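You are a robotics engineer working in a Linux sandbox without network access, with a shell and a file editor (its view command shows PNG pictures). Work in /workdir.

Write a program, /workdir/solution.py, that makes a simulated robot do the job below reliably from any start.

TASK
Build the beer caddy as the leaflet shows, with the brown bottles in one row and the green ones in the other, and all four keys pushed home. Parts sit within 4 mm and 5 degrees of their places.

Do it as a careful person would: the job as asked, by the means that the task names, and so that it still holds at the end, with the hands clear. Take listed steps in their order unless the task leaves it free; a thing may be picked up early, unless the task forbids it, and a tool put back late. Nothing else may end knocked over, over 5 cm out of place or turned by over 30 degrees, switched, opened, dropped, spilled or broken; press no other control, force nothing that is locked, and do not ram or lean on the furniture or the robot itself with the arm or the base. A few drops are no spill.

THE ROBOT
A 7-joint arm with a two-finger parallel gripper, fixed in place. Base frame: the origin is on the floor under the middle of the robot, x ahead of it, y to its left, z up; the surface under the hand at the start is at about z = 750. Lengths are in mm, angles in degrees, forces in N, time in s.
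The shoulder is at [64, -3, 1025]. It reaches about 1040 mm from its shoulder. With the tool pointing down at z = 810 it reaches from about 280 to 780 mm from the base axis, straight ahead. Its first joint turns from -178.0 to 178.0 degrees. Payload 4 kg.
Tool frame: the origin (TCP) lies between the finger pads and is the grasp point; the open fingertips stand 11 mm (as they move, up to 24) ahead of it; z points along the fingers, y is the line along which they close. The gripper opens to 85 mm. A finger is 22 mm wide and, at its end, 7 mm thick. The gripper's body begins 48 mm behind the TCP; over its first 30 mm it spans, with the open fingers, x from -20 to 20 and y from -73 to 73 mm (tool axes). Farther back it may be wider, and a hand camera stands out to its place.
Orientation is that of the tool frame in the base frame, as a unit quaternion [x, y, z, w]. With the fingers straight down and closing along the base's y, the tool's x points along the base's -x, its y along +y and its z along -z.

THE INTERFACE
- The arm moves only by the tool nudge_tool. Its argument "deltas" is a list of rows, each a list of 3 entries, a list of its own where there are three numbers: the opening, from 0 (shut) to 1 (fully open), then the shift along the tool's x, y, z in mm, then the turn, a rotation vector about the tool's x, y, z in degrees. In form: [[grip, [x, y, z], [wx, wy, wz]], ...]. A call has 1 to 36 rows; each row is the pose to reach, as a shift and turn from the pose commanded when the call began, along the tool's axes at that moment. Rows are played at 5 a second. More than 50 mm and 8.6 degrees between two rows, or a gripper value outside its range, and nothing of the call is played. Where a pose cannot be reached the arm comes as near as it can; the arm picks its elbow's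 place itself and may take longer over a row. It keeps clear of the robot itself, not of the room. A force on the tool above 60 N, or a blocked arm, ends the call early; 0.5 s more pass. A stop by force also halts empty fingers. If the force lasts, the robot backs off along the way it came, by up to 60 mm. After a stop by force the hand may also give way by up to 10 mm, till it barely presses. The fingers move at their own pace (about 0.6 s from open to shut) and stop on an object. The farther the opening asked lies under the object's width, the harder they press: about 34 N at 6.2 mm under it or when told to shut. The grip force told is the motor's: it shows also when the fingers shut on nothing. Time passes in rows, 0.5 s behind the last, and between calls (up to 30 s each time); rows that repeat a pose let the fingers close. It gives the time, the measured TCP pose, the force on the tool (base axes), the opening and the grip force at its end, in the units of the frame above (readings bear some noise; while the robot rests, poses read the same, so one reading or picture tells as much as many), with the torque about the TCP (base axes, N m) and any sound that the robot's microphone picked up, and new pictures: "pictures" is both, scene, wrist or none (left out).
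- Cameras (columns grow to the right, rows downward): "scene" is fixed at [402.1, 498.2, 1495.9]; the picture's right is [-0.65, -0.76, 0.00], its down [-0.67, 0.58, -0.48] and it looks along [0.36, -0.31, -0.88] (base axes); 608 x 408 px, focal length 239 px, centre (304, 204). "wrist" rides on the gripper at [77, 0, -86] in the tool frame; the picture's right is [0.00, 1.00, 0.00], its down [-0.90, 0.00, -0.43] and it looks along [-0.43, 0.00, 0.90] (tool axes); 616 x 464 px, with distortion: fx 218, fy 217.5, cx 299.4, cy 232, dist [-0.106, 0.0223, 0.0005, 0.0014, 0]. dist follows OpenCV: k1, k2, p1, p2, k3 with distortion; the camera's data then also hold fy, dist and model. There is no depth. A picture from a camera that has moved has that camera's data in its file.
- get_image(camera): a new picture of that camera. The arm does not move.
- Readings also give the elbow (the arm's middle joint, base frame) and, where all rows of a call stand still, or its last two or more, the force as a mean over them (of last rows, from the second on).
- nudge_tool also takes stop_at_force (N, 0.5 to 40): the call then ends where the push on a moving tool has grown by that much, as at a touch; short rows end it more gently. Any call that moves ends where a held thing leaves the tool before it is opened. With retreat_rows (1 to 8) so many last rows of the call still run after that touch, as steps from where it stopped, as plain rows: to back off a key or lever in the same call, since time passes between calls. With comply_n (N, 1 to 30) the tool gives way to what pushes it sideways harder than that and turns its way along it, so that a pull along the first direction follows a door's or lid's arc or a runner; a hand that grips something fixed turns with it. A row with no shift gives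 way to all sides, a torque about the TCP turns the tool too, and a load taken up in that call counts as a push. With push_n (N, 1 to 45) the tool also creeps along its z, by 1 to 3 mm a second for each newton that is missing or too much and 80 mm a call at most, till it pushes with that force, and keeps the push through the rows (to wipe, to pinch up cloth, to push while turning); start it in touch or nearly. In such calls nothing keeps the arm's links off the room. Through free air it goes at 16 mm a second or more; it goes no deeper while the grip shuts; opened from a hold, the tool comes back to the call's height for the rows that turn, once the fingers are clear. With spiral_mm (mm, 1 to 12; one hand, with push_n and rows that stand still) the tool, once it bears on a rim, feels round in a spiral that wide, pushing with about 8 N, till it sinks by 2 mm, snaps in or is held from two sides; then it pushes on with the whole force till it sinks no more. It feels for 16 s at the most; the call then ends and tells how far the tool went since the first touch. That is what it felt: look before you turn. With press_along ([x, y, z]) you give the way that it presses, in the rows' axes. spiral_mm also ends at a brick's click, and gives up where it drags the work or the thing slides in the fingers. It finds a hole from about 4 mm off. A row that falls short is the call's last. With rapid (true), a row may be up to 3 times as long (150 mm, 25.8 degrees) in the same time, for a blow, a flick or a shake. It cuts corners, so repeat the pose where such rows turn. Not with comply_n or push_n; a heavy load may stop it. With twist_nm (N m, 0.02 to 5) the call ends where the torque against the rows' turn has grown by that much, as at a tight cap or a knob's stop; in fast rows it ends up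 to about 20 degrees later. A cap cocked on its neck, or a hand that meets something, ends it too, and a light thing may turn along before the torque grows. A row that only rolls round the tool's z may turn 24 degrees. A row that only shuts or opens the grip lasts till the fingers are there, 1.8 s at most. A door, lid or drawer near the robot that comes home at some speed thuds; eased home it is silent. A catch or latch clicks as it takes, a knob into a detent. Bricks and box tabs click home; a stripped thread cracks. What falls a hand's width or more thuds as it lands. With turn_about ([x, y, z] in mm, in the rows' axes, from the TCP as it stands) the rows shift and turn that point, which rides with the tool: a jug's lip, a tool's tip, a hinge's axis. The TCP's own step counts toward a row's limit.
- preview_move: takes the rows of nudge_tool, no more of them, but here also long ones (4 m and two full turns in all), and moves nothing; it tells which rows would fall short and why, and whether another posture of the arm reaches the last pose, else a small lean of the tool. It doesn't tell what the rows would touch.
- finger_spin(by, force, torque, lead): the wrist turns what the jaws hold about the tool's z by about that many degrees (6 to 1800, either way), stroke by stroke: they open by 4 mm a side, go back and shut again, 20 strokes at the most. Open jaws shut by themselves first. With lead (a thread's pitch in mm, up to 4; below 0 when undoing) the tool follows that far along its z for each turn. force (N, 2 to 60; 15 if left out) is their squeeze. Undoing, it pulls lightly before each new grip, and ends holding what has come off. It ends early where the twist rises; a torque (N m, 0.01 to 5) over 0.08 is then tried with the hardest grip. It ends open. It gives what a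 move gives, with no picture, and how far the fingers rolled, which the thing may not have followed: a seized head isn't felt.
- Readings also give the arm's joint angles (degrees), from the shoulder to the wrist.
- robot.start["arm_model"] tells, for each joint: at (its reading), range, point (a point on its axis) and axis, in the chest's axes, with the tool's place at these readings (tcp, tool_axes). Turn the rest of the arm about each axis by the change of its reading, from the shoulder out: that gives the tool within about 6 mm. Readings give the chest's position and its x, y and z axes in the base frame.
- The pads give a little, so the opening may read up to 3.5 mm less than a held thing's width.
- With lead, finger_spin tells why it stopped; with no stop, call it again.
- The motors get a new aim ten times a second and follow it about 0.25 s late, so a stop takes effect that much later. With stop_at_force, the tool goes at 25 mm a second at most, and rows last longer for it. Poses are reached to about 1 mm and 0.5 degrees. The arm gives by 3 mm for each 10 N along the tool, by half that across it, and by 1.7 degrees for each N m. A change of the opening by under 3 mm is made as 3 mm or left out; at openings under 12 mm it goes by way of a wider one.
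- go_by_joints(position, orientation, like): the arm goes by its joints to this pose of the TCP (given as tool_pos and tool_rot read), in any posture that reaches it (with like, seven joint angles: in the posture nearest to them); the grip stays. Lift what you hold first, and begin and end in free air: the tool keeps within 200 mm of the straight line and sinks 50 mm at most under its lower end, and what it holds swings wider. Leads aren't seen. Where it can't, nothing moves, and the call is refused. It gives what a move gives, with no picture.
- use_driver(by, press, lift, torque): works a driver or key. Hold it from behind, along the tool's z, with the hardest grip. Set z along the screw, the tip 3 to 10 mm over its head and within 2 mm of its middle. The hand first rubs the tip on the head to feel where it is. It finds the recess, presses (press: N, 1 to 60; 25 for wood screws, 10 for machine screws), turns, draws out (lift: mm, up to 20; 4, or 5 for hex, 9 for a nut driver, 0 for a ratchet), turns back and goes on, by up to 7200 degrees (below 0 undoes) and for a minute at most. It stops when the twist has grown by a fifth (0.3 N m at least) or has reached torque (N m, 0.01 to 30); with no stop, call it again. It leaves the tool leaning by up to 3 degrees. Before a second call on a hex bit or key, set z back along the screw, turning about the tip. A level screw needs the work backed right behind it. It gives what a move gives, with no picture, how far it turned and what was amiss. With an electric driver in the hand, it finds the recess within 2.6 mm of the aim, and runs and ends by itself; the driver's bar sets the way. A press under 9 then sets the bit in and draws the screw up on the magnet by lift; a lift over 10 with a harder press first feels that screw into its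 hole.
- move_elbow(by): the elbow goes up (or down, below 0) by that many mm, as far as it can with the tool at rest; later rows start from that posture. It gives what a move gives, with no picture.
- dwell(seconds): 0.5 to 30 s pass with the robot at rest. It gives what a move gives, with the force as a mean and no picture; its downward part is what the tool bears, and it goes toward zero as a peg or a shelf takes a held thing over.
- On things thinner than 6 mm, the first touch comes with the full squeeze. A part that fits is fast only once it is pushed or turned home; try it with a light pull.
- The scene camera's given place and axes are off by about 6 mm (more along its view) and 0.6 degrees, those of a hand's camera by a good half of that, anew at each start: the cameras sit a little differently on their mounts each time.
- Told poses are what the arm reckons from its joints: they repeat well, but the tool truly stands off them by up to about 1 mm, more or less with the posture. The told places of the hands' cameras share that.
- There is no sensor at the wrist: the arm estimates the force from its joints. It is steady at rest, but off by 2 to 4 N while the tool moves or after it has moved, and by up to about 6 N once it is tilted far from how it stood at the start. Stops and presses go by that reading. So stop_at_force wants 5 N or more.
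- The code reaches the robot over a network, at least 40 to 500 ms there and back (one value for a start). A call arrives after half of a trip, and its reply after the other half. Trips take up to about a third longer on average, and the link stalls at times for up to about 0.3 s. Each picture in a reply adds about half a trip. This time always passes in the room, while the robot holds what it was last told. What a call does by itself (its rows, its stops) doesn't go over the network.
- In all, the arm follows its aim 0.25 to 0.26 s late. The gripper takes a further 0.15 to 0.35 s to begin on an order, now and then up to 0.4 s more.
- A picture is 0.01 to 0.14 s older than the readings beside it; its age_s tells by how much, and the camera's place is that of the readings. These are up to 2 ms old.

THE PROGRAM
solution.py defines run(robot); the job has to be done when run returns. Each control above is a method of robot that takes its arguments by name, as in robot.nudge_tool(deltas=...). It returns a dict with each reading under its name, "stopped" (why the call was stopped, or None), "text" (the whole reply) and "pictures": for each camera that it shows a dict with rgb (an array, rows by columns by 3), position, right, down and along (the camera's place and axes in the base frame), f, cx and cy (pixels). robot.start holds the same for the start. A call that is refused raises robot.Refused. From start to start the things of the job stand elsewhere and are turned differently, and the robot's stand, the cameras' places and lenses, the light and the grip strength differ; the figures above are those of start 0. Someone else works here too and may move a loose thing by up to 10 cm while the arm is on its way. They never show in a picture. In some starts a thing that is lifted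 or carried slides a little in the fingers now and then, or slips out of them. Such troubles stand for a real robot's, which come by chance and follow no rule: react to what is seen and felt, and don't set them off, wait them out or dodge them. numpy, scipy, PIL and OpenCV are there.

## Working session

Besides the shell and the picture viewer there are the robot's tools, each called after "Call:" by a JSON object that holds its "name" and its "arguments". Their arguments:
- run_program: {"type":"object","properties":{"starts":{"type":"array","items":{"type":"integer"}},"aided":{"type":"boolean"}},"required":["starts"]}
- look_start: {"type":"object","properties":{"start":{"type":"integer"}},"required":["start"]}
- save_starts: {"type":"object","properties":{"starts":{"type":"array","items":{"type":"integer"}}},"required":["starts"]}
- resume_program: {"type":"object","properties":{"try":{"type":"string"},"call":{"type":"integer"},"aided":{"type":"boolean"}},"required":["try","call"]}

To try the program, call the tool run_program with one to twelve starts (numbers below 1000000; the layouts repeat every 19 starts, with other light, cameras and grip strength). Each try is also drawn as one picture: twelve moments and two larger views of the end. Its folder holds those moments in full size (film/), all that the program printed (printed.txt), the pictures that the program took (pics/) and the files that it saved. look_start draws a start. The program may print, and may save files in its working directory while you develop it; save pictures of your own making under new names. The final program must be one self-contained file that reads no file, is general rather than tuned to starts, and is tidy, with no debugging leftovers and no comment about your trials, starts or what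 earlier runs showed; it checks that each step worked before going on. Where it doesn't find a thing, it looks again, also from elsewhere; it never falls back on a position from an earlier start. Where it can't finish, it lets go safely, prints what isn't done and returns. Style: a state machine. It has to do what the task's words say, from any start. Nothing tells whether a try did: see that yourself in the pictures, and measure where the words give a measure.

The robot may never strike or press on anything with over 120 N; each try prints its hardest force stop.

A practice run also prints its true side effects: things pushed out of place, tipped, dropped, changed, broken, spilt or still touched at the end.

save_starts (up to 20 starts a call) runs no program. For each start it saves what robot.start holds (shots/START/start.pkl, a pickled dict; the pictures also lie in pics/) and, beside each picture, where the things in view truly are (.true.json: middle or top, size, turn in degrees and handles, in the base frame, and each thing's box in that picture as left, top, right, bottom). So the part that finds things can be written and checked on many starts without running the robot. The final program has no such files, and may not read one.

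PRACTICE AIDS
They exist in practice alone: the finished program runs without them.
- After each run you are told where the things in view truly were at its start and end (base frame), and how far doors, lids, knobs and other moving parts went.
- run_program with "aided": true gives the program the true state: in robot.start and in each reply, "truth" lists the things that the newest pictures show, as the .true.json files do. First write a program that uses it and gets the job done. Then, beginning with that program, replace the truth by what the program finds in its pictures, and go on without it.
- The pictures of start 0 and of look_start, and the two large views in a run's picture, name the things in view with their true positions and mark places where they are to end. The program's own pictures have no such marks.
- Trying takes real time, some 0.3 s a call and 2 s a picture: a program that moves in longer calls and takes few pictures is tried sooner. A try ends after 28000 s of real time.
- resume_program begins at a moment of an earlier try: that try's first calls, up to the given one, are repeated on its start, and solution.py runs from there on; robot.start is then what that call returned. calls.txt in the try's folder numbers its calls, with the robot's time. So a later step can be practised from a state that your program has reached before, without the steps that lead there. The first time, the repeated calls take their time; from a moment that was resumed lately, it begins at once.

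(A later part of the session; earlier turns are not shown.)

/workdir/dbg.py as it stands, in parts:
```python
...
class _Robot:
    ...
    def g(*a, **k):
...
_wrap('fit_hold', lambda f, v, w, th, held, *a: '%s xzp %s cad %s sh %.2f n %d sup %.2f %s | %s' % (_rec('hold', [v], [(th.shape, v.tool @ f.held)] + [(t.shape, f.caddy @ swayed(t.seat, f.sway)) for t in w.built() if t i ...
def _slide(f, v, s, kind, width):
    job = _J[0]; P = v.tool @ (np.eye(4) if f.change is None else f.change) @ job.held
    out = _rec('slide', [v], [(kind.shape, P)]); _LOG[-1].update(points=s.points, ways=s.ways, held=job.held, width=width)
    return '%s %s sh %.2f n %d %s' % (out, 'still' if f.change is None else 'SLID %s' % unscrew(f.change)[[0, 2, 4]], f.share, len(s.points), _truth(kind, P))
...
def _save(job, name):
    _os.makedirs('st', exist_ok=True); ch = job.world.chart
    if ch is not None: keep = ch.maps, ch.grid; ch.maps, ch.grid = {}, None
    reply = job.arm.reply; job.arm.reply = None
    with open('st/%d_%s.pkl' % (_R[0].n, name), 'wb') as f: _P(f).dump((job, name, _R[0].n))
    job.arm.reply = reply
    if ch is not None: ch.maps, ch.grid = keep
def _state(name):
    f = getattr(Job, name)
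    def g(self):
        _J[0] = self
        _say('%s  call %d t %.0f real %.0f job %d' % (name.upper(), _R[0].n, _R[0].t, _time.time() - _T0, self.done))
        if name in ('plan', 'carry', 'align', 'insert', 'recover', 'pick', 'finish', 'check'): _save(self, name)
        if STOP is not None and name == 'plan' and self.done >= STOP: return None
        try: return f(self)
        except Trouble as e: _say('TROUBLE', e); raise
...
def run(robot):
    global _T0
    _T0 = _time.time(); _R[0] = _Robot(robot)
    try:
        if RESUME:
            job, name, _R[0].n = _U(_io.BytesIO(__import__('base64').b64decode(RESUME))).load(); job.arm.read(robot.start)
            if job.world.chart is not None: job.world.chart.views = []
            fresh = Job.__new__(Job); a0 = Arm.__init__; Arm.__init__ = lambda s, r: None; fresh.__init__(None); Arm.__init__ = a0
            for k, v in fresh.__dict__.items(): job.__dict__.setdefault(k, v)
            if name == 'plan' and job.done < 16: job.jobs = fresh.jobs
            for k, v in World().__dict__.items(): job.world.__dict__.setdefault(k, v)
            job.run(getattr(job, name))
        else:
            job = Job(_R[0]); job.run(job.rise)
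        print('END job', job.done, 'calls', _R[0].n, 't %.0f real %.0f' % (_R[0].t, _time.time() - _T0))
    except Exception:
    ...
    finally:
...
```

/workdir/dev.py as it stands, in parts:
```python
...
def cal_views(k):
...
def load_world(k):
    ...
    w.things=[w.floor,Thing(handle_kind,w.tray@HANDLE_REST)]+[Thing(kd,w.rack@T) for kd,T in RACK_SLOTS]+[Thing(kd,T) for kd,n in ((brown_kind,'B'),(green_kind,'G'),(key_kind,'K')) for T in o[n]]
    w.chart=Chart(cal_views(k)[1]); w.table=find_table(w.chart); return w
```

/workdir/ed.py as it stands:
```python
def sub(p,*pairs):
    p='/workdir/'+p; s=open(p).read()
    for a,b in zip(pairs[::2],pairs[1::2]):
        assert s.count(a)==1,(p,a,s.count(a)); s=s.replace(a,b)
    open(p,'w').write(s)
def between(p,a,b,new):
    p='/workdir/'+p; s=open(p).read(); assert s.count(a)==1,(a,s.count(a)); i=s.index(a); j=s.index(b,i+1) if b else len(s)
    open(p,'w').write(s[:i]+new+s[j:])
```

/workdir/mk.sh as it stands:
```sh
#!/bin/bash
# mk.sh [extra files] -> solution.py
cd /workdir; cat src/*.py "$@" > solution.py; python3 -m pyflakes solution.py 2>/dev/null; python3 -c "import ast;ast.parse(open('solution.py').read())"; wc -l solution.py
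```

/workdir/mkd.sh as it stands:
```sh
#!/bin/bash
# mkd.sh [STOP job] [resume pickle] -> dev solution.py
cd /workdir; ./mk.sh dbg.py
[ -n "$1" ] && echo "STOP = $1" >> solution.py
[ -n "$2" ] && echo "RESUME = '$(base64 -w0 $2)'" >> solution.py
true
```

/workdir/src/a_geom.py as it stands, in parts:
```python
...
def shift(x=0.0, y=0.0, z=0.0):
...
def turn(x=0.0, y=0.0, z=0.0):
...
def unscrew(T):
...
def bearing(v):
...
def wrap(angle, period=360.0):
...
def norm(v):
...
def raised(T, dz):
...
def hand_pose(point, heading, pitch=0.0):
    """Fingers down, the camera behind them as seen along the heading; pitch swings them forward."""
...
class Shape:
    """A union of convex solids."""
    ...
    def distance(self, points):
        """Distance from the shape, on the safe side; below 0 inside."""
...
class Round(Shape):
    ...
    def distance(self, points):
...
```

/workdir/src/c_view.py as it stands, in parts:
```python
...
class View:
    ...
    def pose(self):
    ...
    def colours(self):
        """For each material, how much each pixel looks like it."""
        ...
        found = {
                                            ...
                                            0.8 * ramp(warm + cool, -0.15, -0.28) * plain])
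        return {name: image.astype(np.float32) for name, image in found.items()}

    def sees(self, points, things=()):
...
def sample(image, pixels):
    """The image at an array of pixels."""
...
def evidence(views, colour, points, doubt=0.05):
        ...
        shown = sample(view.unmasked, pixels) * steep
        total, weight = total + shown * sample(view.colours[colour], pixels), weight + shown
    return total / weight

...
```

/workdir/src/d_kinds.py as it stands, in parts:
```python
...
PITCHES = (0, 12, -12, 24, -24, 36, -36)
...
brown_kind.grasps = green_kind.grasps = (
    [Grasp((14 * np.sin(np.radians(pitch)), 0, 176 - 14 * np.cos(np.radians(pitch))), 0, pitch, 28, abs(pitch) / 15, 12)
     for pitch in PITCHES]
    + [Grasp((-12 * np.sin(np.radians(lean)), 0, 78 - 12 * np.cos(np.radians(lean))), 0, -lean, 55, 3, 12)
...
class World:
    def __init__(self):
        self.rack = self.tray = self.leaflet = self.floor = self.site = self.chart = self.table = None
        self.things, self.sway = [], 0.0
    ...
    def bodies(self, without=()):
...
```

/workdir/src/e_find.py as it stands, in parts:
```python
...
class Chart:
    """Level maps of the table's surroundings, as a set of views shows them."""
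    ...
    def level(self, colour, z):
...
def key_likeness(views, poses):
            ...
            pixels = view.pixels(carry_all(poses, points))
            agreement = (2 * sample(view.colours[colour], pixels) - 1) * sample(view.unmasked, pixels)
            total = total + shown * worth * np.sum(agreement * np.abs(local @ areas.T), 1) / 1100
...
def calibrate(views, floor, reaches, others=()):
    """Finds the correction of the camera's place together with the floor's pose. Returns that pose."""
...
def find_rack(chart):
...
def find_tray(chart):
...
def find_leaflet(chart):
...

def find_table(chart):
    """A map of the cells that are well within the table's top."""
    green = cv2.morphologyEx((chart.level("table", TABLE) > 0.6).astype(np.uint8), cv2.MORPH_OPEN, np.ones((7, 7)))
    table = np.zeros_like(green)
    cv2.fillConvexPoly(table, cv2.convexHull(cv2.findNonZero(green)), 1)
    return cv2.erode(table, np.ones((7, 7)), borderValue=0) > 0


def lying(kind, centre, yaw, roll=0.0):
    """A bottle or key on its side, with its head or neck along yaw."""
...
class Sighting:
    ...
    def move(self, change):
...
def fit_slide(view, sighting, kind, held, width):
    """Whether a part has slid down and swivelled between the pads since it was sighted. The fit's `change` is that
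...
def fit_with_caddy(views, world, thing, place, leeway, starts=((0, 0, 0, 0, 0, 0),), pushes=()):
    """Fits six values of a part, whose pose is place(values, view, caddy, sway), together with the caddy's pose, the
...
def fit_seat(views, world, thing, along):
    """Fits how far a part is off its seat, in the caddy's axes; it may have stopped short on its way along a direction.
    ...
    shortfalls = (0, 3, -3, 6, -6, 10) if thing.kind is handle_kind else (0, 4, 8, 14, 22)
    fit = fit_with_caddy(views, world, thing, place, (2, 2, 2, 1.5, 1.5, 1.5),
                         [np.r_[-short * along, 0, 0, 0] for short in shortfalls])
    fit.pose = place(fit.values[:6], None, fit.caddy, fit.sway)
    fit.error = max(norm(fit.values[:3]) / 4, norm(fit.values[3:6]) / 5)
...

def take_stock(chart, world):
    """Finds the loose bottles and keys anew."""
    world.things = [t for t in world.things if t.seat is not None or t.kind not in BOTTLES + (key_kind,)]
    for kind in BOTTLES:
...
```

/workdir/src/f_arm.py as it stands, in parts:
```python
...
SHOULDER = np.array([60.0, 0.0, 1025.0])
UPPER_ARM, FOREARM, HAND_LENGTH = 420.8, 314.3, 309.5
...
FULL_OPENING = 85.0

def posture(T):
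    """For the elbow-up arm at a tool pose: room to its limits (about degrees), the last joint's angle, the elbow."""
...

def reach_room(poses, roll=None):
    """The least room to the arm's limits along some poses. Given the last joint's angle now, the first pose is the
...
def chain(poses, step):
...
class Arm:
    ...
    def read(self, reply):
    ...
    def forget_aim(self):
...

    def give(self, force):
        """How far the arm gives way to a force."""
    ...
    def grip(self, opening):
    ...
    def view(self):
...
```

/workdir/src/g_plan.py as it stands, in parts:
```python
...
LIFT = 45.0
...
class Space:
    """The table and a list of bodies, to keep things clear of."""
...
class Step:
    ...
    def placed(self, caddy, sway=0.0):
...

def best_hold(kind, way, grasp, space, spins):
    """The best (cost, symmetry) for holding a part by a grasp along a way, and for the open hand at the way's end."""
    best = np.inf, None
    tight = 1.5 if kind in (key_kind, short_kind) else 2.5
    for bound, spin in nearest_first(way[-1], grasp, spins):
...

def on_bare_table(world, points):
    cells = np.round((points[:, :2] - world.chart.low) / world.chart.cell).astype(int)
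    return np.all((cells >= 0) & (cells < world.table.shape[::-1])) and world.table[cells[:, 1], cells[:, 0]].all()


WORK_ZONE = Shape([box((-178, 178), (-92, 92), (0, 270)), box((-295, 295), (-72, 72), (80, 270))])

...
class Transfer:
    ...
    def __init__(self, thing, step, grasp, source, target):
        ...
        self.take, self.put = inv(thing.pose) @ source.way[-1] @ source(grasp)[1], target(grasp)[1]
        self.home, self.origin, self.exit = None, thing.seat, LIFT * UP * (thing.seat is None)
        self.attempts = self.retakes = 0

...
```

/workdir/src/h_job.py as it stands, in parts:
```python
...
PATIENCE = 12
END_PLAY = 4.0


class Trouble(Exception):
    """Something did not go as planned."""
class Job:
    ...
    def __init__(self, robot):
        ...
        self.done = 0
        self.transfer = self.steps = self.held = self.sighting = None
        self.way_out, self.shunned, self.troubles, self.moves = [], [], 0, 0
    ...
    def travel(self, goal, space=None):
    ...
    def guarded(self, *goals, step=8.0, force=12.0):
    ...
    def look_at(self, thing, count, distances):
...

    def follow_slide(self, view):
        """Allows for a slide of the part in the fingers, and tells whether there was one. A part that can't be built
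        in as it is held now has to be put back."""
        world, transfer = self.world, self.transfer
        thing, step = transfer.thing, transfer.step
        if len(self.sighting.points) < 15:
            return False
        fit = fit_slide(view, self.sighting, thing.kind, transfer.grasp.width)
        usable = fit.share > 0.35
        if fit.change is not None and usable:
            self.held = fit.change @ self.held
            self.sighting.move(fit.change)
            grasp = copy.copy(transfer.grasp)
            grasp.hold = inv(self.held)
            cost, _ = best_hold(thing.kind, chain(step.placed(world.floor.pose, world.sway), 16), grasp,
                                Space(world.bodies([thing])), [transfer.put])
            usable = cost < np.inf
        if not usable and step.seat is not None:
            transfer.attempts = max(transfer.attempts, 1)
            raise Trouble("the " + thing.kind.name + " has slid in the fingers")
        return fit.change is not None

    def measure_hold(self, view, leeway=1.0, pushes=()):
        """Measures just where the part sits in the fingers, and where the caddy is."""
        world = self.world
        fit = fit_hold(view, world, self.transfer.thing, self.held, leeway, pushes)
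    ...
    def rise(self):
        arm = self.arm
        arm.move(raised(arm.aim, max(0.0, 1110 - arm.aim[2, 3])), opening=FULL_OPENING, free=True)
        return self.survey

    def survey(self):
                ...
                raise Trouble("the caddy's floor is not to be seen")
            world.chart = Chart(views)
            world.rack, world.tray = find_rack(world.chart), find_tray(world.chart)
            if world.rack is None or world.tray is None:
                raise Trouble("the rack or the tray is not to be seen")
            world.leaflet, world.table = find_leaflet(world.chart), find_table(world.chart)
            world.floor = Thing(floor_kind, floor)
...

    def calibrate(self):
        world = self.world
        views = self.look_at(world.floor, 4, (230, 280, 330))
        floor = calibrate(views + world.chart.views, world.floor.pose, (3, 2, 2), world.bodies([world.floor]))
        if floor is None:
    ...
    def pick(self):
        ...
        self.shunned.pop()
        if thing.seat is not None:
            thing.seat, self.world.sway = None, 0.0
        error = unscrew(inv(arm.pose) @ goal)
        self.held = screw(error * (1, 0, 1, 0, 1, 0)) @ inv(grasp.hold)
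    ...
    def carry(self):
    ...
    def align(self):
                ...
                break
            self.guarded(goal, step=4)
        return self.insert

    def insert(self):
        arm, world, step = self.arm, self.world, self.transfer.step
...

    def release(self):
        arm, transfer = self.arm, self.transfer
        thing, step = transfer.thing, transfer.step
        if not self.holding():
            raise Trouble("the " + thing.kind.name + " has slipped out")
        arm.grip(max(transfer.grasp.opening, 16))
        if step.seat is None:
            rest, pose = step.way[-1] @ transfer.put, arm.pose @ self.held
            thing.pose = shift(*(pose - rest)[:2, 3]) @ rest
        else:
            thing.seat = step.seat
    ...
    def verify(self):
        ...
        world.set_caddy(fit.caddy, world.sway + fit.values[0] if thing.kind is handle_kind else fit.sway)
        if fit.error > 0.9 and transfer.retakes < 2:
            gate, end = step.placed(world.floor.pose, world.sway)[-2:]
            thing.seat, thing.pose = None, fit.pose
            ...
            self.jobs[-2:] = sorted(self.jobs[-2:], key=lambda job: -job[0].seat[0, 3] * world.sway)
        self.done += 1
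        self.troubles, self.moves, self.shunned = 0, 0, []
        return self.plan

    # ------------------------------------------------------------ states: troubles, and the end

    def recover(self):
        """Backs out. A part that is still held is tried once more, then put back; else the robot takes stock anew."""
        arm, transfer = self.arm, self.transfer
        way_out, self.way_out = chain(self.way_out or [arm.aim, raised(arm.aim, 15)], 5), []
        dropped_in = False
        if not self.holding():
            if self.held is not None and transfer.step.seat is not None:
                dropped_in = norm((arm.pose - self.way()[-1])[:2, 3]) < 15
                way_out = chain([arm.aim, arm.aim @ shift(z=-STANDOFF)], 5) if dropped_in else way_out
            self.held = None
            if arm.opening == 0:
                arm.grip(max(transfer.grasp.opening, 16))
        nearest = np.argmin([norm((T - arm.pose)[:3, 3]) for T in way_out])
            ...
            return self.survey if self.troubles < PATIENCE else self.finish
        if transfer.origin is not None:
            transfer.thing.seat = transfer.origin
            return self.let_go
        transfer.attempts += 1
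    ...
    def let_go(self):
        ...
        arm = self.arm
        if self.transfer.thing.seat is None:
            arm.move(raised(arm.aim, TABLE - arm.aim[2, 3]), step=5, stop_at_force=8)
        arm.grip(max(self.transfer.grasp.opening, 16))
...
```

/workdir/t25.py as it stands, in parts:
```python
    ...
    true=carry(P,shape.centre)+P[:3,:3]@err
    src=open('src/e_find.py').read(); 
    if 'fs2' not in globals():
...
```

```bash
cd /workdir && cat > /tmp/e1.py <<'E'
exec(open('/workdir/ed.py').read())
# memory
sub('src/c_view.py',
'''        return {name: image.astype(np.float32) for name, image in found.items()}
''','''        return {name: np.round(255 * image).astype(np.uint8) for name, image in found.items()}

    def tint(self, colour, pixels):
        return sample(self.colours[colour], pixels) / np.float32(255)
''',
'shown * sample(view.colours[colour], pixels), weight','shown * view.tint(colour, pixels), weight')
sub('src/e_find.py','(2 * sample(view.colours[colour], pixels) - 1)','(2 * view.tint(colour, pixels) - 1)')
between('src/e_find.py','def find_table(chart):','def lying(','''def find_table(chart):
    """The room over the table's top."""
    green = cv2.morphologyEx((chart.level("table", TABLE) > 0.6).astype(np.uint8), cv2.MORPH_OPEN, np.ones((7, 7)))
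    outline = cv2.approxPolyDP(cv2.convexHull(cv2.findNonZero(green)), 1.0, True)[:, 0] * chart.cell + chart.low
    return Shape([np.array([(x, y, z) for x, y in outline for z in (0, 2 * TABLE)])])


''')
between('src/g_plan.py','def on_bare_table(world, points):','WORK_ZONE = ','''def on_bare_table(world, points):
    return world.table.distance(points).max() < -9


''')
sub('src/d_kinds.py','self.site = self.chart = self.table = None','self.site = self.table = None')
sub('src/h_job.py','''            world.chart = Chart(views)
            world.rack, world.tray = find_rack(world.chart), find_tray(world.chart)
''','''            chart = Chart(views)
            world.rack, world.tray = find_rack(chart), find_tray(chart)
''','find_leaflet(world.chart), find_table(world.chart)','find_leaflet(chart), find_table(chart)',
'''        take_stock(chart, world)
        return self.calibrate if world.site is None else self.plan
''','''        take_stock(chart, world)
        return functools.partial(self.calibrate, views) if world.site is None else self.plan
''','''    def calibrate(self):
        world = self.world
        views = self.look_at(world.floor, 4, (230, 280, 330))
        floor = calibrate(views + world.chart.views, world''','''    def calibrate(self, views):
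        world = self.world
        views = self.look_at(world.floor, 4, (230, 280, 330)) + views
        floor = calibrate(views, world''')
# floor bug
sub('src/g_plan.py','''        self.home, self.origin, self.exit = None, thing.seat, LIFT * UP * (thing.seat is None)
''','''        self.home, self.origin = None, None if step.seat is None else thing.seat
        self.exit = LIFT * UP * (self.origin is None)
''')
sub('src/h_job.py','''        if thing.seat is not None:
            thing.seat, self.world.sway = None, 0.0
''','''        if transfer.origin is not None:
            thing.seat, self.world.sway = None, 0.0
''','''        if self.transfer.thing.seat is None:
            arm.move(raised''','''        if self.transfer.origin is None:
            arm.move(raised''',
'fit_slide(view, self.sighting, thing.kind, transfer.grasp.width)','fit_slide(view, self.sighting, thing.kind, self.held, transfer.grasp.width)')
sub('dbg.py','def _slide(f, v, s, kind, width):','def _slide(f, v, s, kind, held, width):',
'''    _os.makedirs('st', exist_ok=True); ch = job.world.chart
    if ch is not None: keep = ch.maps, ch.grid; ch.maps, ch.grid = {}, None
''','''    _os.makedirs('st', exist_ok=True)
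''','''    if ch is not None: ch.maps, ch.grid = keep
''','','''            if job.world.chart is not None: job.world.chart.views = []
''','','def g(self):\n        _J[0] = self','def g(self, *a):\n        _J[0] = self','try: return f(self)','try: return f(self, *a)')
sub('dev.py','w.chart=Chart(cal_views(k)[1]); w.table=find_table(w.chart); return w','w.table=find_table(Chart(cal_views(k)[1])); return w')
# posture
between('src/f_arm.py','def posture(T):','def reach_room(','''def joint_angles(T):
    """The joint angles of the elbow-up arm at a tool pose, and the room that it has to its reach (about degrees)."""
    wrist = T[:3, 3] - HAND_LENGTH * T[:3, 2] - SHOULDER
    reach = min((norm(wrist) - 242) / 2, (722 - norm(wrist)) / 2, (norm(wrist[:2]) - 150) / 2)
    span = np.clip(norm(wrist), 242, 722)
    bend = np.arccos((span ** 2 - UPPER_ARM ** 2 - FOREARM ** 2) / (2 * UPPER_ARM * FOREARM))
    lean = np.arccos(wrist[2] / norm(wrist)) - np.arcsin(FOREARM * np.sin(bend) / span)
    R = (turn(z=bearing(wrist)) @ turn(y=np.degrees(lean + bend)))[:3, :3].T @ T[:3, :3] * (-1, -1, 1)
    return np.degrees([np.arctan2(wrist[1], wrist[0]), lean, 0.0, bend, -np.arctan2(R[1, 2], R[0, 2]),
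                       np.arccos(np.clip(R[2, 2], -1, 1)), -np.arctan2(R[2, 1], -R[2, 0])]), reach


def posture(T):
    """For the elbow-up arm at a tool pose: room to its limits (about degrees), the last joint's angle, the elbow."""
    (swing, lean, _, _, twist, nod, roll), reach = joint_angles(T)
    swing, lean = np.radians([swing, lean])
    elbow = SHOULDER + UPPER_ARM * np.array([np.sin(lean) * np.cos(swing), np.sin(lean) * np.sin(swing), np.cos(lean)])
    return min(reach, 140 - abs(twist), nod - 10, 114 - nod), roll, elbow


''')
E
python3 /tmp/e1.py && python3 -c "
exec(open('dev.py').read())
T=shift(316.9,333.3,1036.9); T[:3,:3]=Rotation.from_quat([0,1,0,0]).as_matrix(); print(joint_angles(T),posture(T))
for x in (300,330,350,370,400):
  print(x,joint_angles(hand_pose((x,0,1130),0)))
print(joint_angles(hand_pose((350,0,1130),-90)))
w=load_world(3); print(w.table.low,w.table.high,w.table.planes.shape)
"; cat xp.py; ./d.sh 019.21 0 12 v q; cat runs/019_start21/calls.txt | head -8 | cut -c1-300
```

```text
(array([ 52.38,  16.22,   0.  ,  89.02,  -0.  ,  74.76, 127.62]), np.float64(96.24329092542337)) (np.float64(39.24426964856498), np.float64(127.62421172806307), array([ 131.78,   93.12, 1429.04]))
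300 (array([  0.  , -10.17,   0.  , 100.11,  -0.  ,  90.06, 180.  ]), np.float64(44.99999999999997))
330 (array([  0.  ,  -6.04,   0.  ,  96.76,  -0.  ,  89.28, 180.  ]), np.float64(59.99999999999997))
350 (array([  0.  ,  -3.3 ,   0.  ,  94.32,  -0.  ,  88.98, 180.  ]), np.float64(69.99999999999997))
370 (array([  0.  ,  -0.58,   0.  ,  91.72,  -0.  ,  88.86, 180.  ]), np.float64(79.99999999999997))
400 (array([  0.  ,   3.51,   0.  ,  87.5 ,  -0.  ,  89.  , 180.  ]), np.float64(92.94671705050882))
(array([ 0.  , -3.3 ,  0.  , 94.32,  0.  , 88.98, 90.  ]), np.float64(70.0))
[ 373. -642.    0.] [1048.  648. 1500.] (1, 10, 4)
import numpy as np
def show(robot,tag,word='long divider'):
    r=robot.get_image(camera='wrist'); tr=r.get('truth'); tr=tr['things'] if isinstance(tr,dict) else tr
    print(tag,[(t['centre'],t['tilt']) for t in tr if word in t['name']],r.get('gripper_width'),r.get('time'))
def go(robot,w,dz=0,n=1,**k):
    r=robot.nudge_tool(deltas=[[w/85,[0,0,dz*(i+1)/n],[0,0,0]] for i in range(n)],pictures='none',**k)
    print('  ',w,dz,r['tool_pos'],r['ft_force'],r['gripper_width'],r['time'])
rise@1  #2 rows 2 sf None p [458.5 -33.7 1109.9] F [-0.6 -0.3 -1.2] w 85.3 q [-137 -36 -84 80 -37 102 -134]
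survey@2  #3 rows 11 sf None p [470.4 -150.4 1130.] F [-2.7 0.9 -0.2] w 85.3 q [-164 -28 -110 69 -26 99 -59]
 #5 rows 10 sf None p [470. 180.7 1130.] F [-1.7 -1.2 0.9] w 85.3 q [-124 -28 -117 67 -25 98 -75]
 #7 rows 11 sf None p [600.2 59.5 1080.] F [-2.3 0.6 1.] w 85.3 q [-158 -37 -138 54 -24 96 11]
 #9 rows 8 sf None p [540.3 330.2 1079.8] F [-1.6 0.2 1.] w 85.3 q [-136 -42 -146 41 -23 101 3]
 #11 rows 12 sf None p [429.7 469.7 1109.9] F [-0.4 -0.6 0.5] w 85.3 q [-124 -46 -151 26 -21 110 62]

1 0.1 s get_image
2 1.2 s nudge_tool
3 4.2 s nudge_tool
4 4.4 s get_image
5 7.4 s nudge_tool
6 7.6 s get_image
7 10.6 s nudge_tool
8 10.7 s get_image
```

```bash
cd /workdir && cat > /tmp/x.py <<'E'

def run(robot):
    np.set_printoptions(precision=1, suppress=True)
    arm = Arm(robot)
    print([j['range'] for j in robot.start['arm_model']['joints']] if 'joints' in robot.start['arm_model'] else robot.start['arm_model'])
    def rep(t): print(t, arm.pose[:3,3], np.round(arm.reply['joint angles']), arm.reply['time'], arm.reply['stopped'])
    arm.move(raised(arm.aim, max(0.0, 1130 - arm.aim[2, 3])), free=True); rep('risen')
    for T in (arm.aim, hand_pose((375,0,1130),-90), hand_pose((375,0,1130),-90)):
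        try:
            arm.read(robot.go_by_joints(position=T[:3,3].tolist(), orientation=Rotation.from_matrix(T[:3,:3]).as_quat().tolist(), like=joint_angles(T)[0].tolist()))
            arm.forget_aim(); rep('went'); print(arm.reply['text'][:200])
        except robot.Refused as e: print('refused', e)
E
./mk.sh /tmp/x.py
```

```text
2146 solution.py
```

Call:
{"name": "run_program", "arguments": {"starts": [21], "aided": true}}

```text
start 21: the program ran to its end; ended at 24 s after 5 calls; force stops 0; side effects: none; picture: runs/024_start21/film.png
truly, at the start (base frame, mm): caddy floor middle [513.0, -92.0, 763.0], turned 36.0 degrees; caddy end middle [505.0, -488.0, 892.0], turned -88.0 degrees; caddy side middle [502.0, -400.0, 798.0], turned 2.0 degrees; short divider middle [418.0, -271.0, 788.0], turned -88.0 degrees; caddy end middle [504.0, -444.0, 892.0], turned -88.0 degrees; caddy side middle [501.0, -356.0, 798.0], turned 2.0 degrees; short divider middle [577.0, -265.0, 788.0], turned -88.0 degrees; long divider middle [499.0, -312.0, 790.0], turned 2.0 degrees; caddy handle middle [480.0, 221.0, 778.0], turned 0.0 degrees; wedge key middle [564.0, 115.0, 761.0], turned 20.0 degrees; wedge key middle [398.0, 186.0, 780.0], turned 94.0 degrees; wedge key middle [520.0, 167.0, 782.0], turned -90.0 degrees; wedge key middle [637.0, 116.0, 772.0], turned 5.0 degrees; amber ale bottle middle [375.0, 290.0, 853.0], turned -90.0 degrees; amber ale bottle middle [480.0, 290.0, 853.0], turned -90.0 degrees; amber ale bottle middle [762.0, 295.0, 777.0], turned 84.0 degrees
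truly, at the end (base frame, mm): caddy floor middle [513.0, -92.0, 763.0], turned 36.0 degrees; caddy end middle [505.0, -488.0, 892.0], turned -88.0 degrees; caddy side middle [502.0, -400.0, 798.0], turned 2.0 degrees; short divider middle [418.0, -271.0, 788.0], turned -88.0 degrees; caddy end middle [504.0, -444.0, 892.0], turned -88.0 degrees; caddy side middle [501.0, -356.0, 798.0], turned 2.0 degrees; short divider middle [577.0, -265.0, 788.0], turned -88.0 degrees; long divider middle [499.0, -312.0, 790.0], turned 2.0 degrees; caddy handle middle [480.0, 221.0, 778.0], turned 0.0 degrees; wedge key middle [564.0, 115.0, 761.0], turned 20.0 degrees; wedge key middle [398.0, 186.0, 780.0], turned 94.0 degrees; wedge key middle [520.0, 167.0, 782.0], turned -90.0 degrees; wedge key middle [637.0, 116.0, 772.0], turned 5.0 degrees; amber ale bottle middle [375.0, 290.0, 853.0], turned -90.0 degrees; amber ale bottle middle [480.0, 290.0, 853.0], turned -90.0 degrees; amber ale bottle middle [762.0, 295.0, 777.0], turned 84.0 degrees
{'at': [-135.95, -37.92, -84.5, 84.84, -38.17, 97.36, -132.88], 'range': [[-175.0, 175.0], [-126.0, 126.0], [-175.0, 175.0], [2.0, 145.0], [-175.0, 175.0], [-117.0, 117.0], [-175.0, 175.0]], 'point': [[60.0, 0.0, -128.4], [56.3, 3.9, 0.0], [144.8, 98.3, 166.0], [241.7, 191.3, 328.0], [386.4, 42.9, 351.1], [458.0, -33.9, 364.8], [458.5, -33.8, 197.4]], 'axis': [[0.0, 0.0, 1.0], [0.6953, -0.7187, 0.0], [-0.4417, -0.4273, -0.7888], [0.631, 0.4771, -0.6118], [-0.6749, 0.7265, -0.1295], [0.7325, 0.6807, 0.0013], [-0.002, 0.0002, 1.0]], 'slides': [False, False, False, False, False, False, False], 'tcp': [458.8, -33.9, 55.3], 'tool_axes': [[-1.0, -0.0003, -0.002], [-0.0003, 1.0, -0.0002], [0.002, -0.0002, -1.0]]}
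risen [ 458.6  -34.2 1129.8] [-138.  -36.  -84.   76.  -37.  105. -135.] 1.4 None
went [ 458.1  -33.9 1129.3] [  -6.   12.   -0.   78.    0.   90. -175.] 8.1 None
time: 8.1
tool_pos: [458.1, -33.9, 1129.3]
tool_rot: [0.002, 1.0, 0.001, 0.003]
ft_force: [-2.1, -1.0, 1.3]
ft_torque: [-0.03, -0.2, 0.02]
gripper_width: 85.3
finger_force: 0.1
joint angles: [-5.5, 11
went [ 374.8    0.1 1130.2] [-10.   0. -10.  91.   0.  89.  90.] 22.2 None
time: 22.2
tool_pos: [374.8, 0.1, 1130.2]
tool_rot: [0.708, 0.706, 0.0, 0.0]
ft_force: [-0.3, 0.3, 0.2]
ft_torque: [-0.14, -0.13, -0.04]
gripper_width: 85.3
finger_force: 0.1
joint angles: [-10.1, 0.4
went [ 374.8    0.1 1130.2] [-10.   0. -10.  91.   0.  89.  90.] 23.5 None
time: 23.5
tool_pos: [374.8, 0.1, 1130.2]
tool_rot: [0.708, 0.706, 0.0, 0.0]
ft_force: [-0.3, 0.3, 0.1]
ft_torque: [-0.14, -0.13, -0.02]
gripper_width: 85.3
finger_force: 0.2
joint angles: [-10.1, 0.4
```

```bash
cd /workdir && cat > /tmp/e2.py <<'E'
exec(open('/workdir/ed.py').read())
sub('src/f_arm.py','''    def give(self, force):''','''    def face_forward(self):
        """The arm may stand with its first joint turned away and the upper arm bent back over it, which limits its reach."""
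        goal = hand_pose(self.aim[:3, 3], bearing(self.aim[:3, 3]) - 90)
        angles = joint_angles(goal)[0]
        if abs(wrap(self.reply["joint angles"][0] - angles[0])) > 75:
            self.read(self.robot.go_by_joints(position=goal[:3, 3].tolist(), like=angles.tolist(),
                                              orientation=Rotation.from_matrix(goal[:3, :3]).as_quat().tolist()))
            self.forget_aim()

    def give(self, force):''')
sub('src/h_job.py','''1110 - arm.aim[2, 3])), opening=FULL_OPENING, free=True)
''','''1130 - arm.aim[2, 3])), opening=FULL_OPENING, free=True)
        arm.face_forward()
''')
between('src/h_job.py','    def follow_slide(self, view):','    def measure_hold(','''    def follow_slide(self, view):
        """Allows for a slide of the part in the fingers, and tells whether there was one."""
        transfer = self.transfer
        if len(self.sighting.points) < 15:
            return False
        fit = fit_slide(view, self.sighting, transfer.thing.kind, self.held, transfer.grasp.width)
        if fit.share < 0.35 and transfer.step.seat is not None:
            raise Trouble("the " + transfer.thing.kind.name + " has moved in the fingers")
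        if fit.change is not None:
            self.held = fit.change @ self.held
            self.sighting.move(fit.change)
        return fit.change is not None

    def check_hold(self):
        """A part that has slid so far that the hand can't take it to its seat has to be put back."""
        world, transfer = self.world, self.transfer
        grasp = copy.copy(transfer.grasp)
        grasp.hold = inv(self.held)
        if transfer.step.seat is not None and norm(unscrew(self.held @ transfer.grasp.hold)) > 3:
            way = chain(transfer.step.placed(world.floor.pose, world.sway)[-3:], 16)
            if best_hold(transfer.thing.kind, way, grasp, Space(world.bodies([transfer.thing])), [transfer.put], 0.1)[1] is None:
                transfer.attempts = max(transfer.attempts, 1)
                raise Trouble("the " + transfer.thing.kind.name + " has slid too far in the fingers")

''')
sub('src/h_job.py','''            self.guarded(goal, step=4)
        return self.insert
''','''            self.guarded(goal, step=4)
        self.check_hold()
        return self.insert
''','''        arm.grip(max(transfer.grasp.opening, 16))
        if step.seat is None:
''','''        arm.grip(max(transfer.grasp.opening, 16))
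        if step.kind is long_kind and step.seat is not None:
            arm.grip(GUIDING_OPENING)
        if step.seat is None:
''','END_PLAY = 4.0\n','END_PLAY = 4.0\nGUIDING_OPENING = 8.0\n',
'''    def release(self):
''','''    def release(self):
        """The long divider is wobbly in its groove, so the fingers guide it as they leave."""
''',
'''        if fit.error > 0.9 and transfer.retakes < 2:
''','''        if thing.kind is long_kind and abs(fit.values[3]) > 5 and transfer.retakes < 4:
            thing.pose = fit.pose
            transfer.retakes += 1
            return self.straighten
        if fit.error > 0.9 and transfer.retakes < 2:
''','''        self.done += 1
        self.troubles, self.moves, self.shunned = 0, 0, []
        return self.plan
''','''        self.done += 1
        self.troubles, self.moves, self.shunned, self.last = 0, 0, [], transfer
        return self.plan

    def straighten(self):
        """Stands up the long divider, which has tipped over in its groove. The hand leans away from the side."""
        arm, transfer, caddy = self.arm, self.transfer, self.world.floor.pose
        side = np.sign(carry(inv(caddy), transfer.thing.middle)[1])
        upright = caddy @ transfer.step.seat @ transfer.put @ transfer.grasp.hold
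        beside = caddy @ shift(0, 20 * side, 68) @ turn(x=10 * side) @ shift(z=-62) @ inv(caddy) @ upright
        self.travel(beside @ shift(z=-30))
        self.way_out = [upright, beside, beside @ shift(z=-30)]
        arm.grip(34)
        self.guarded(beside, upright, step=5)
        arm.grip(0)
        self.held = inv(transfer.grasp.hold)
        return self.release
''','self.transfer = self.steps = self.held = self.sighting = None','self.transfer = self.last = self.steps = self.held = self.sighting = None')
sub('src/g_plan.py','''def best_hold(kind, way, grasp, space, spins):''','''def best_hold(kind, way, grasp, space, spins, tight=None):''',
'tight = 1.5 if kind in (key_kind, short_kind) else 2.5','tight = tight or (1.5 if kind in (key_kind, short_kind) else 2.5)')
sub('src/d_kinds.py','''0, pitch, 28, abs(pitch) / 15, 12)
     for pitch in PITCHES]''','''0, pitch, 28, cost, 12)
     for pitch, cost in ((12, 0), (0, 0.6), (24, 0.8), (36, 1.8), (-12, 3))]''')
sub('src/e_find.py','''    fit = fit_with_caddy(views, world, thing, place, (2, 2, 2, 1.5, 1.5, 1.5),
                         [np.r_[-short * along, 0, 0, 0] for short in shortfalls])
''','''    starts = [np.r_[-short * along, 0, 0, 0] for short in shortfalls]
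    starts += [np.array([0, -12.5 * side, -2.5, 27 * side, 0, 0]) for side in (1, -1) if thing.kind is long_kind]
    fit = fit_with_caddy(views, world, thing, place, (2, 2, 2, 1.5, 1.5, 1.5), starts)
''')
E
python3 /tmp/e2.py; for x in 017.2:33 017.2:113 018.1:628 018.2:434 018.2:764 018.2:895 018.4:446 019.24:457 019.29:310 019.30:34; do r=${x%:*}; c=${x#*:}; echo "=== $x"; ./d.sh $r $((c-22)) $((c+25)) | grep -a "plan \|STOP\|UNEXP" | cut -c1-170 | head -5; grep -a "#$c rows\|#$((c-1)) rows\|#$((c-2)) rows" runs/${r/./_start}/detail.txt | cut -c1-70; done
```

```text
=== 017.2:33
PLAN@26(j0)  plan set down the floor: floor at [512.3 -90.4 763.] tilt 0 g0 -> [445. -51. 750.]
carry@32  #33 STOP stopped in row 7: the held thing left the tool; the commande {'heard': 'thud'} [0.1 -1. 0.3]
recover@33 survey@35  UNEXPECTED caddy floor [538.0, -92.0, 763.0] yaw 18.0 tilt 0 off 26
PLAN@51(j0)  plan set down the floor: floor at [537.8 -90.4 763.] tilt 0 g0 -> [445. -51. 750.]
   #31 rows 1 sf None p [606.8 -21.9 779.6] F [ 0.2 -1.   0.7] w 60.0 
   #32 rows 7 sf 25 p [607.4 -21.5 824.7] F [-0.2 -1.3 -2.3] w 60.0 q 
   #33 rows 28 sf None p [ 607.2  -21.3 1053.3] F [ 0.1 -1.   0.3] w 7
=== 017.2:113
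carry@96 align@98  UNEXPECTED caddy floor [446.0, -103.0, 796.0] yaw -90.0 tilt 21 off 60
 UNEXPECTED caddy end [447.0, -212.0, 903.0] yaw -89.0 tilt 3 off 4
 UNEXPECTED caddy floor [445.0, -85.0, 781.0] yaw -90.0 tilt 11 off 39
 UNEXPECTED caddy end [446.0, -172.0, 905.0] yaw -88.0 tilt 12 off 27
 UNEXPECTED caddy end [427.0, 149.0, 846.0] yaw -90.0 tilt 47 off 82
   #112 rows 1 sf None p [ 441.1 -145.8 1000.2] F [-0.1  0.3  9.2] w 3
   #113 rows 8 sf 15 p [ 438.8 -148.2 1004.1] F [ 0.2 -1.4 -0.2] w 31.
=== 018.1:628
PLAN@617(j15)  plan handle: handle at [503.2 276. 778.] tilt 0 g0 -> [0. 0. 238.1]
recover@626 carry@627  #628 STOP stopped in row 29: the held thing left the tool; the command [1. 1.4 1.1]
PLAN@646(j15)  plan handle: handle at [503.7 275.6 778.] tilt 0 g1 -> [0. 0. 238.1]
   #627 rows 5 sf 30 p [ 421.7 -388.5 1037.8] F [0.4 1.6 0.3] w 22.0 q
   #628 rows 29 sf None p [627.6 274.  855. ] F [1.  1.4 1.1] w 0.0 q 
=== 018.2:434
PLAN@418(j11)  plan brown bottle: brown bottle at [643. 26.6 775.5] tilt 89 g5 -> [0. 33. 26.]
 plan brown bottle: brown bottle at [644. 26.7 774.8] tilt 88 g5 -> [0. 33. 26.]
carry@430  UNEXPECTED amber ale bottle [410.0, -67.0, 1085.0] yaw -23.0 tilt 17 off 21
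recover@432 carry@433  #434 STOP stopped in row 24: the held thing left the tool; the command [1.7 -2.2 1.9]
recover@434 survey@436  UNEXPECTED amber ale bottle [660.0, -13.0, 845.0] yaw -44.0 tilt 0 off 80
   #433 rows 5 sf 30 p [ 397.1  -44.1 1188.6] F [ 0.3 -3.  -4.6] w 25.
   #434 rows 24 sf None p [648.3 -60.9 846.6] F [ 1.7 -2.2  1.9] w 0.0
=== 018.2:764
PLAN@752(j16)  plan handle key: key at [397.1 187.8 780.] tilt 0 g0 -> [115.4 0. 232.]
 #764 STOP stopped in row 6: the held thing left the tool; the commande [0.1 -0.4 -0.1]
PLAN@782(j16)  plan handle key: key at [397.2 187.1 780.] tilt 0 g0 -> [115.4 0. 232.]
 plan handle key: key at [398.2 187.5 780.] tilt 0 g0 -> [115.4 0. 232.]
   #762 rows 1 sf None p [397.6 181.6 807.2] F [ 0.1 -2.3  1.1] w 21.9
   #764 rows 7 sf 25 p [397.9 181.3 848.4] F [ 0.1 -0.4 -0.1] w 0.0 q 
=== 018.2:895
PLAN@883(j17)  plan handle key: key at [329.4 550.3 772.] tilt 0 g0 -> [-115.4 0. 232.]
carry@894  #895 STOP stopped in row 17: the held thing left the tool; the command {'heard': 'thud'} [0.8 0. 1.7]
recover@895 survey@897  UNEXPECTED wedge key [378.0, 377.0, 769.0] yaw 8.0 tilt 90 off 179
PLAN@913(j17)  plan set down the key: key at [376.7 379.4 769.] tilt 90 g149 -> [330. 475. 750.]
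   #894 rows 7 sf 25 p [332.5 555.1 843.8] F [ 1.4 -1.3 -1. ] w 21.9 q
   #895 rows 33 sf None p [ 337.5  271.  1114. ] F [0.8 0.  1.7] w 0.0
=== 018.4:446
release@431 verify@433  UNEXPECTED amber ale bottle [387.0, -157.0, 871.0] yaw 105.0 tilt 0 off 4
PLAN@438(j13)  plan green bottle: green bottle at [368.7 339.2 853.5] tilt 0 g0 -> [-65.6 -33. 26.]
 #446 STOP stopped in row 6: the held thing left the tool; the commande [-0.9 -0.8 0.1]
PLAN@464(j13)  plan green bottle: green bottle at [365.9 339.6 853.5] tilt 0 g0 -> [-65.6 -33. 26.]
   #444 rows 1 sf None p [367.4 339.7 944.7] F [ 1.  -0.6  1.8] w 26.8
   #446 rows 7 sf 25 p [367.5 340.5 983.2] F [-0.9 -0.8  0.1] w 0.0 q 
=== 019.24:457
recover@455 carry@456  #457 STOP stopped in row 13: the held thing left the tool; the command {'heard': 'thud'} [-0.7 -0.4 -0.9]
recover@457 survey@459  UNEXPECTED short divider [400.0, -272.0, 779.0] yaw -89.0 tilt 60 off 17
   #456 rows 36 sf 30 p [ 464.4  -41.3 1027.3] F [ 0.  -0.1 -3.5] w 6.
   #457 rows 18 sf None p [ 433.7 -264.3 1052.3] F [-0.7 -0.4 -0.9] w 
=== 019.29:310
PLAN@303(j7)  plan short divider: short divider at [535.5 -323.1 788.] tilt 0 g0 -> [34. 0. 36.]
 #310 STOP stopped in row 7: the held thing left the tool; the commande [-0.4 0.8 -1.3]
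PLAN@328(j7)  plan short divider: short divider at [536.5 -322.8 788.] tilt 0 g0 -> [34. 0. 36.]
   #308 rows 1 sf None p [ 553.2 -326.7  820.6] F [-0.8  0.6 -0.4] w 6
   #310 rows 7 sf 25 p [ 553.4 -326.7  866. ] F [-0.4  0.8 -1.3] w 0.0
=== 019.30:34
PLAN@26(j0)  plan set down the floor: floor at [489.3 -80. 763.] tilt 0 g0 -> [420. -94. 750.]
approach@33  #34 STOP stopped in row 24: the held thing left the tool; the command [-0.8 -0.4 -0.1]
recover@34 survey@36  UNEXPECTED caddy floor [421.0, -71.0, 763.0] yaw -65.0 tilt 0 off 69
   #33 rows 2 sf 25 p [605.8 -69.1 779. ] F [-0.3  0.3  1.8] w 60.1 q 
   #34 rows 35 sf 15 p [ 458.2 -181.9  815.9] F [-0.8 -0.4 -0.1] w 32.
```

```bash
cd /workdir && cat > /tmp/e3.py <<'E'
exec(open('/workdir/ed.py').read())
sub('src/h_job.py','''        take_stock(chart, world)
        return functools''','''        take_stock(chart, world)
        last = self.last
        if last and last.thing.kind is long_kind and last.retakes < 4 and abs(fit_seat(views, world, last.thing, -UP).values[3]) > 5:
            self.transfer, self.last, self.done = last, None, self.done - 1
            return self.verify
        return functools''')
E
python3 /tmp/e3.py; cat t19.py | head -50; time python3 t19.py 0 2 7 10 13 2>&1 | tail -30
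```

```text
exec(open('dev.py').read())
import time
def simulate(k,verbose):
    w=load_world(k); jobs=leaflet_jobs(); t0=time.time(); site=choose_site(w,jobs)
    print('==',k,'site',None if site is None else (int(site[0,3]),int(site[1,3]),round(yaw_of(site))),'%.0fs'%(time.time()-t0),flush=True)
    if site is None: return
    w.site=site
    here=hand_pose((470,-150,1130),75); roll=posture(here)[1]
    def go(goal,opening,space,load=None):
        nonlocal here,roll
        t=time.time(); r=route(here,roll,goal,space,opening,load); here=goal; roll=posture(goal)[1]
        return "NOROUTE %.1fs"%(time.time()-t) if r is None else '%d rows %.1fs'%(len(r),time.time()-t)
    todo=[[rest_step(floor_kind,site)]]+jobs
    i=0;n=0
    while i<len(todo) and n<40:
        n+=1; steps=todo[i]; t0=time.time(); things=[w.floor] if i==0 else w.loose(steps[0].kind)
        if steps[0].kind is handle_kind and not things: things=w.built(handle_kind); steps=[s for s in steps if s.way[0][0,3]*things[0].seat[0,3]>0]
        small=[t for t in w.loose() if t.kind in BOTTLES+(key_kind,)]
        bl=within(WORK_ZONE,site,small)+(within(FLOOR,w.floor.pose,small,4) if i==0 else []) if i<5 else []
        if bl: things=bl[:1]; steps=[st for sp in free_spots(w,bl[0]) for st in rest_steps(bl[0],sp)[:1 if bl[0].kind in BOTTLES else None]]; print('   clear',bl[0].kind.name,bl[0].middle)
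        tr=plan_transfer(w,things,steps) if things else None
        if tr is None:
            print('  ',i-1,steps[0].title,'NO PLAN %.0fs'%(time.time()-t0),[(int(tilt_of(t.pose)),t.middle.round()) for t in things])
            if not things: i+=1; continue
            th=things[0]; st=steps[0]
        else:
            th,st,g=tr.thing,tr.step,tr.grasp; dt=time.time()-t0
            T=th.pose@tr.take@g.hold; a=go(T@shift(z=-STANDOFF),g.opening,Space(w.bodies()))
            here=shift(*tr.exit)@T; way=[P@tr.put@g.hold for P in st.placed(w.floor.pose)]
            b=go(way[0],g.width,Space(w.bodies([th])),carry(inv(g.hold),th.shape.surface)); here=way[-1]@shift(z=-STANDOFF); roll=posture(here)[1]
            lean=lambda T:int(np.degrees(np.arccos(-T[2,2])))
            if verbose or th.kind is handle_kind or 'NO' in a+b or (st.seat is None and th is not w.floor) or dt>8 or max(float(q.split()[-1][:-1]) for q in (a,b))>5 or max(lean(T),lean(way[-1]))>42: print('  ',i-1,st.title,'tilt',int(tilt_of(th.pose)),'g',th.kind.grasps.index(g),'lean',lean(T),lean(way[-1]),'plan %.1fs'%dt,a,'|',b,'->',int(tilt_of(st.way[-1])),st.way[-1][:2,3].round(),flush=True)
        if st.seat is None: th.pose=st.way[-1]
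        else: th.seat=st.seat; th.pose=w.floor.pose@st.seat
        i+= st in todo[i]
for k in map(int,sys.argv[2:]): simulate(k,int(sys.argv[1]))
   2 set down the key tilt 0 g 2 lean 0 0 plan 12.0s 23 rows 0.2s | 37 rows 0.1s -> 0 [330. 550.]
   3 set down the key tilt 0 g 2 lean 0 0 plan 12.3s 38 rows 0.1s | 48 rows 0.2s -> 0 [330. 550.]
   11 set down the brown bottle tilt 90 g 8 lean 17 14 plan 1.9s 32 rows 0.1s | 29 rows 0.1s -> 90 [626. 120.]
   11 brown bottle tilt 90 g 3 lean 53 36 plan 0.2s 49 rows 0.1s | 22 rows 0.1s -> 0 [ 0. 33.]
   15 handle into one end tilt 0 g 2 lean 18 18 plan 0.1s 33 rows 0.1s | 16 rows 0.1s -> 0 [102.   0.]
   16 handle into the other end tilt 0 g 5 lean 0 0 plan 0.0s 27 rows 0.1s | 2 rows 0.1s -> 0 [0. 0.]
   18 set down the key tilt 90 g 138 lean 58 32 plan 8.1s 17 rows 0.1s | 61 rows 0.1s -> 0 [330. 550.]
== 7 site (495, -42, 90) 4s
   clear brown bottle [450.58 157.22 853.5 ]
   -1 set down the brown bottle tilt 0 g 0 lean 11 11 plan 0.2s 11 rows 0.1s | 27 rows 0.1s -> 0 [430. 500.]
   2 set down the key tilt 0 g 126 lean 0 0 plan 25.1s 42 rows 0.1s | 54 rows 0.2s -> 0 [680.  25.]
   3 set down the key tilt 90 g 167 lean 19 70 plan 18.9s 31 rows 0.2s | 38 rows 0.2s -> 0 [ 480. -575.]
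   15 handle into one end tilt 0 g 2 lean 18 18 plan 0.1s 33 rows 0.1s | 18 rows 0.1s -> 0 [102.   0.]
   16 handle into the other end tilt 0 g 5 lean 0 0 plan 0.0s 27 rows 0.1s | 2 rows 0.1s -> 0 [0. 0.]
   17 set down the key tilt 90 g 88 lean 14 14 plan 5.8s 32 rows 0.1s | 34 rows 0.1s -> 90 [362. 563.]
   17 handle key tilt 90 g 16 lean 49 40 plan 0.6s 12 rows 0.1s | 28 rows 0.1s -> 0 [115.   0.]
   18 handle key NO PLAN 0s []
== 10 site (520, -96, 90) 6s
   clear green bottle [286.74 -37.63 787.39]
   -1 set down the green bottle tilt 82 g 5 lean 26 59 plan 0.7s 14 rows 0.1s | 31 rows 0.1s -> 0 [705. 300.]
   3 set down the key tilt 0 g 2 lean 0 0 plan 8.0s 19 rows 0.1s | 32 rows 0.1s -> 0 [280. 475.]
   15 handle into one end tilt 0 g 3 lean 24 24 plan 0.0s 36 rows 0.1s | 18 rows 0.1s -> 0 [102.   0.]
   16 handle into the other end tilt 0 g 5 lean 0 0 plan 0.0s 27 rows 0.1s | 2 rows 0.1s -> 0 [0. 0.]
   18 set down the key tilt 0 g 7 lean 14 14 plan 2.0s 17 rows 0.1s | 38 rows 0.1s -> 0 [280. 475.]
== 13 site (445, 93, 90) 4s
   3 set down the key tilt 0 g 132 lean 15 15 plan 7.0s 29 rows 0.1s | 41 rows 0.1s -> 0 [ 530. -475.]
   15 handle into one end tilt 0 g 3 lean 24 24 plan 0.1s 18 rows 0.1s | 47 rows 0.1s -> 0 [-102.    0.]
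   16 handle into the other end tilt 0 g 5 lean 0 0 plan 0.0s 27 rows 0.1s | 2 rows 0.0s -> 0 [0. 0.]
   17 set down the key tilt 0 g 132 lean 15 15 plan 2.7s 40 rows 0.1s | 32 rows 0.4s -> 0 [655. 150.]
   18 handle key tilt 104 g 23 lean 44 59 plan 0.4s 23 rows 0.1s | 33 rows 0.1s -> 0 [-115.    0.]
real	3m16.631s
user	3m14.873s
sys	0m1.011s
```

```bash
cd /workdir && ./mkd.sh
```

```text
2306 solution.py
```

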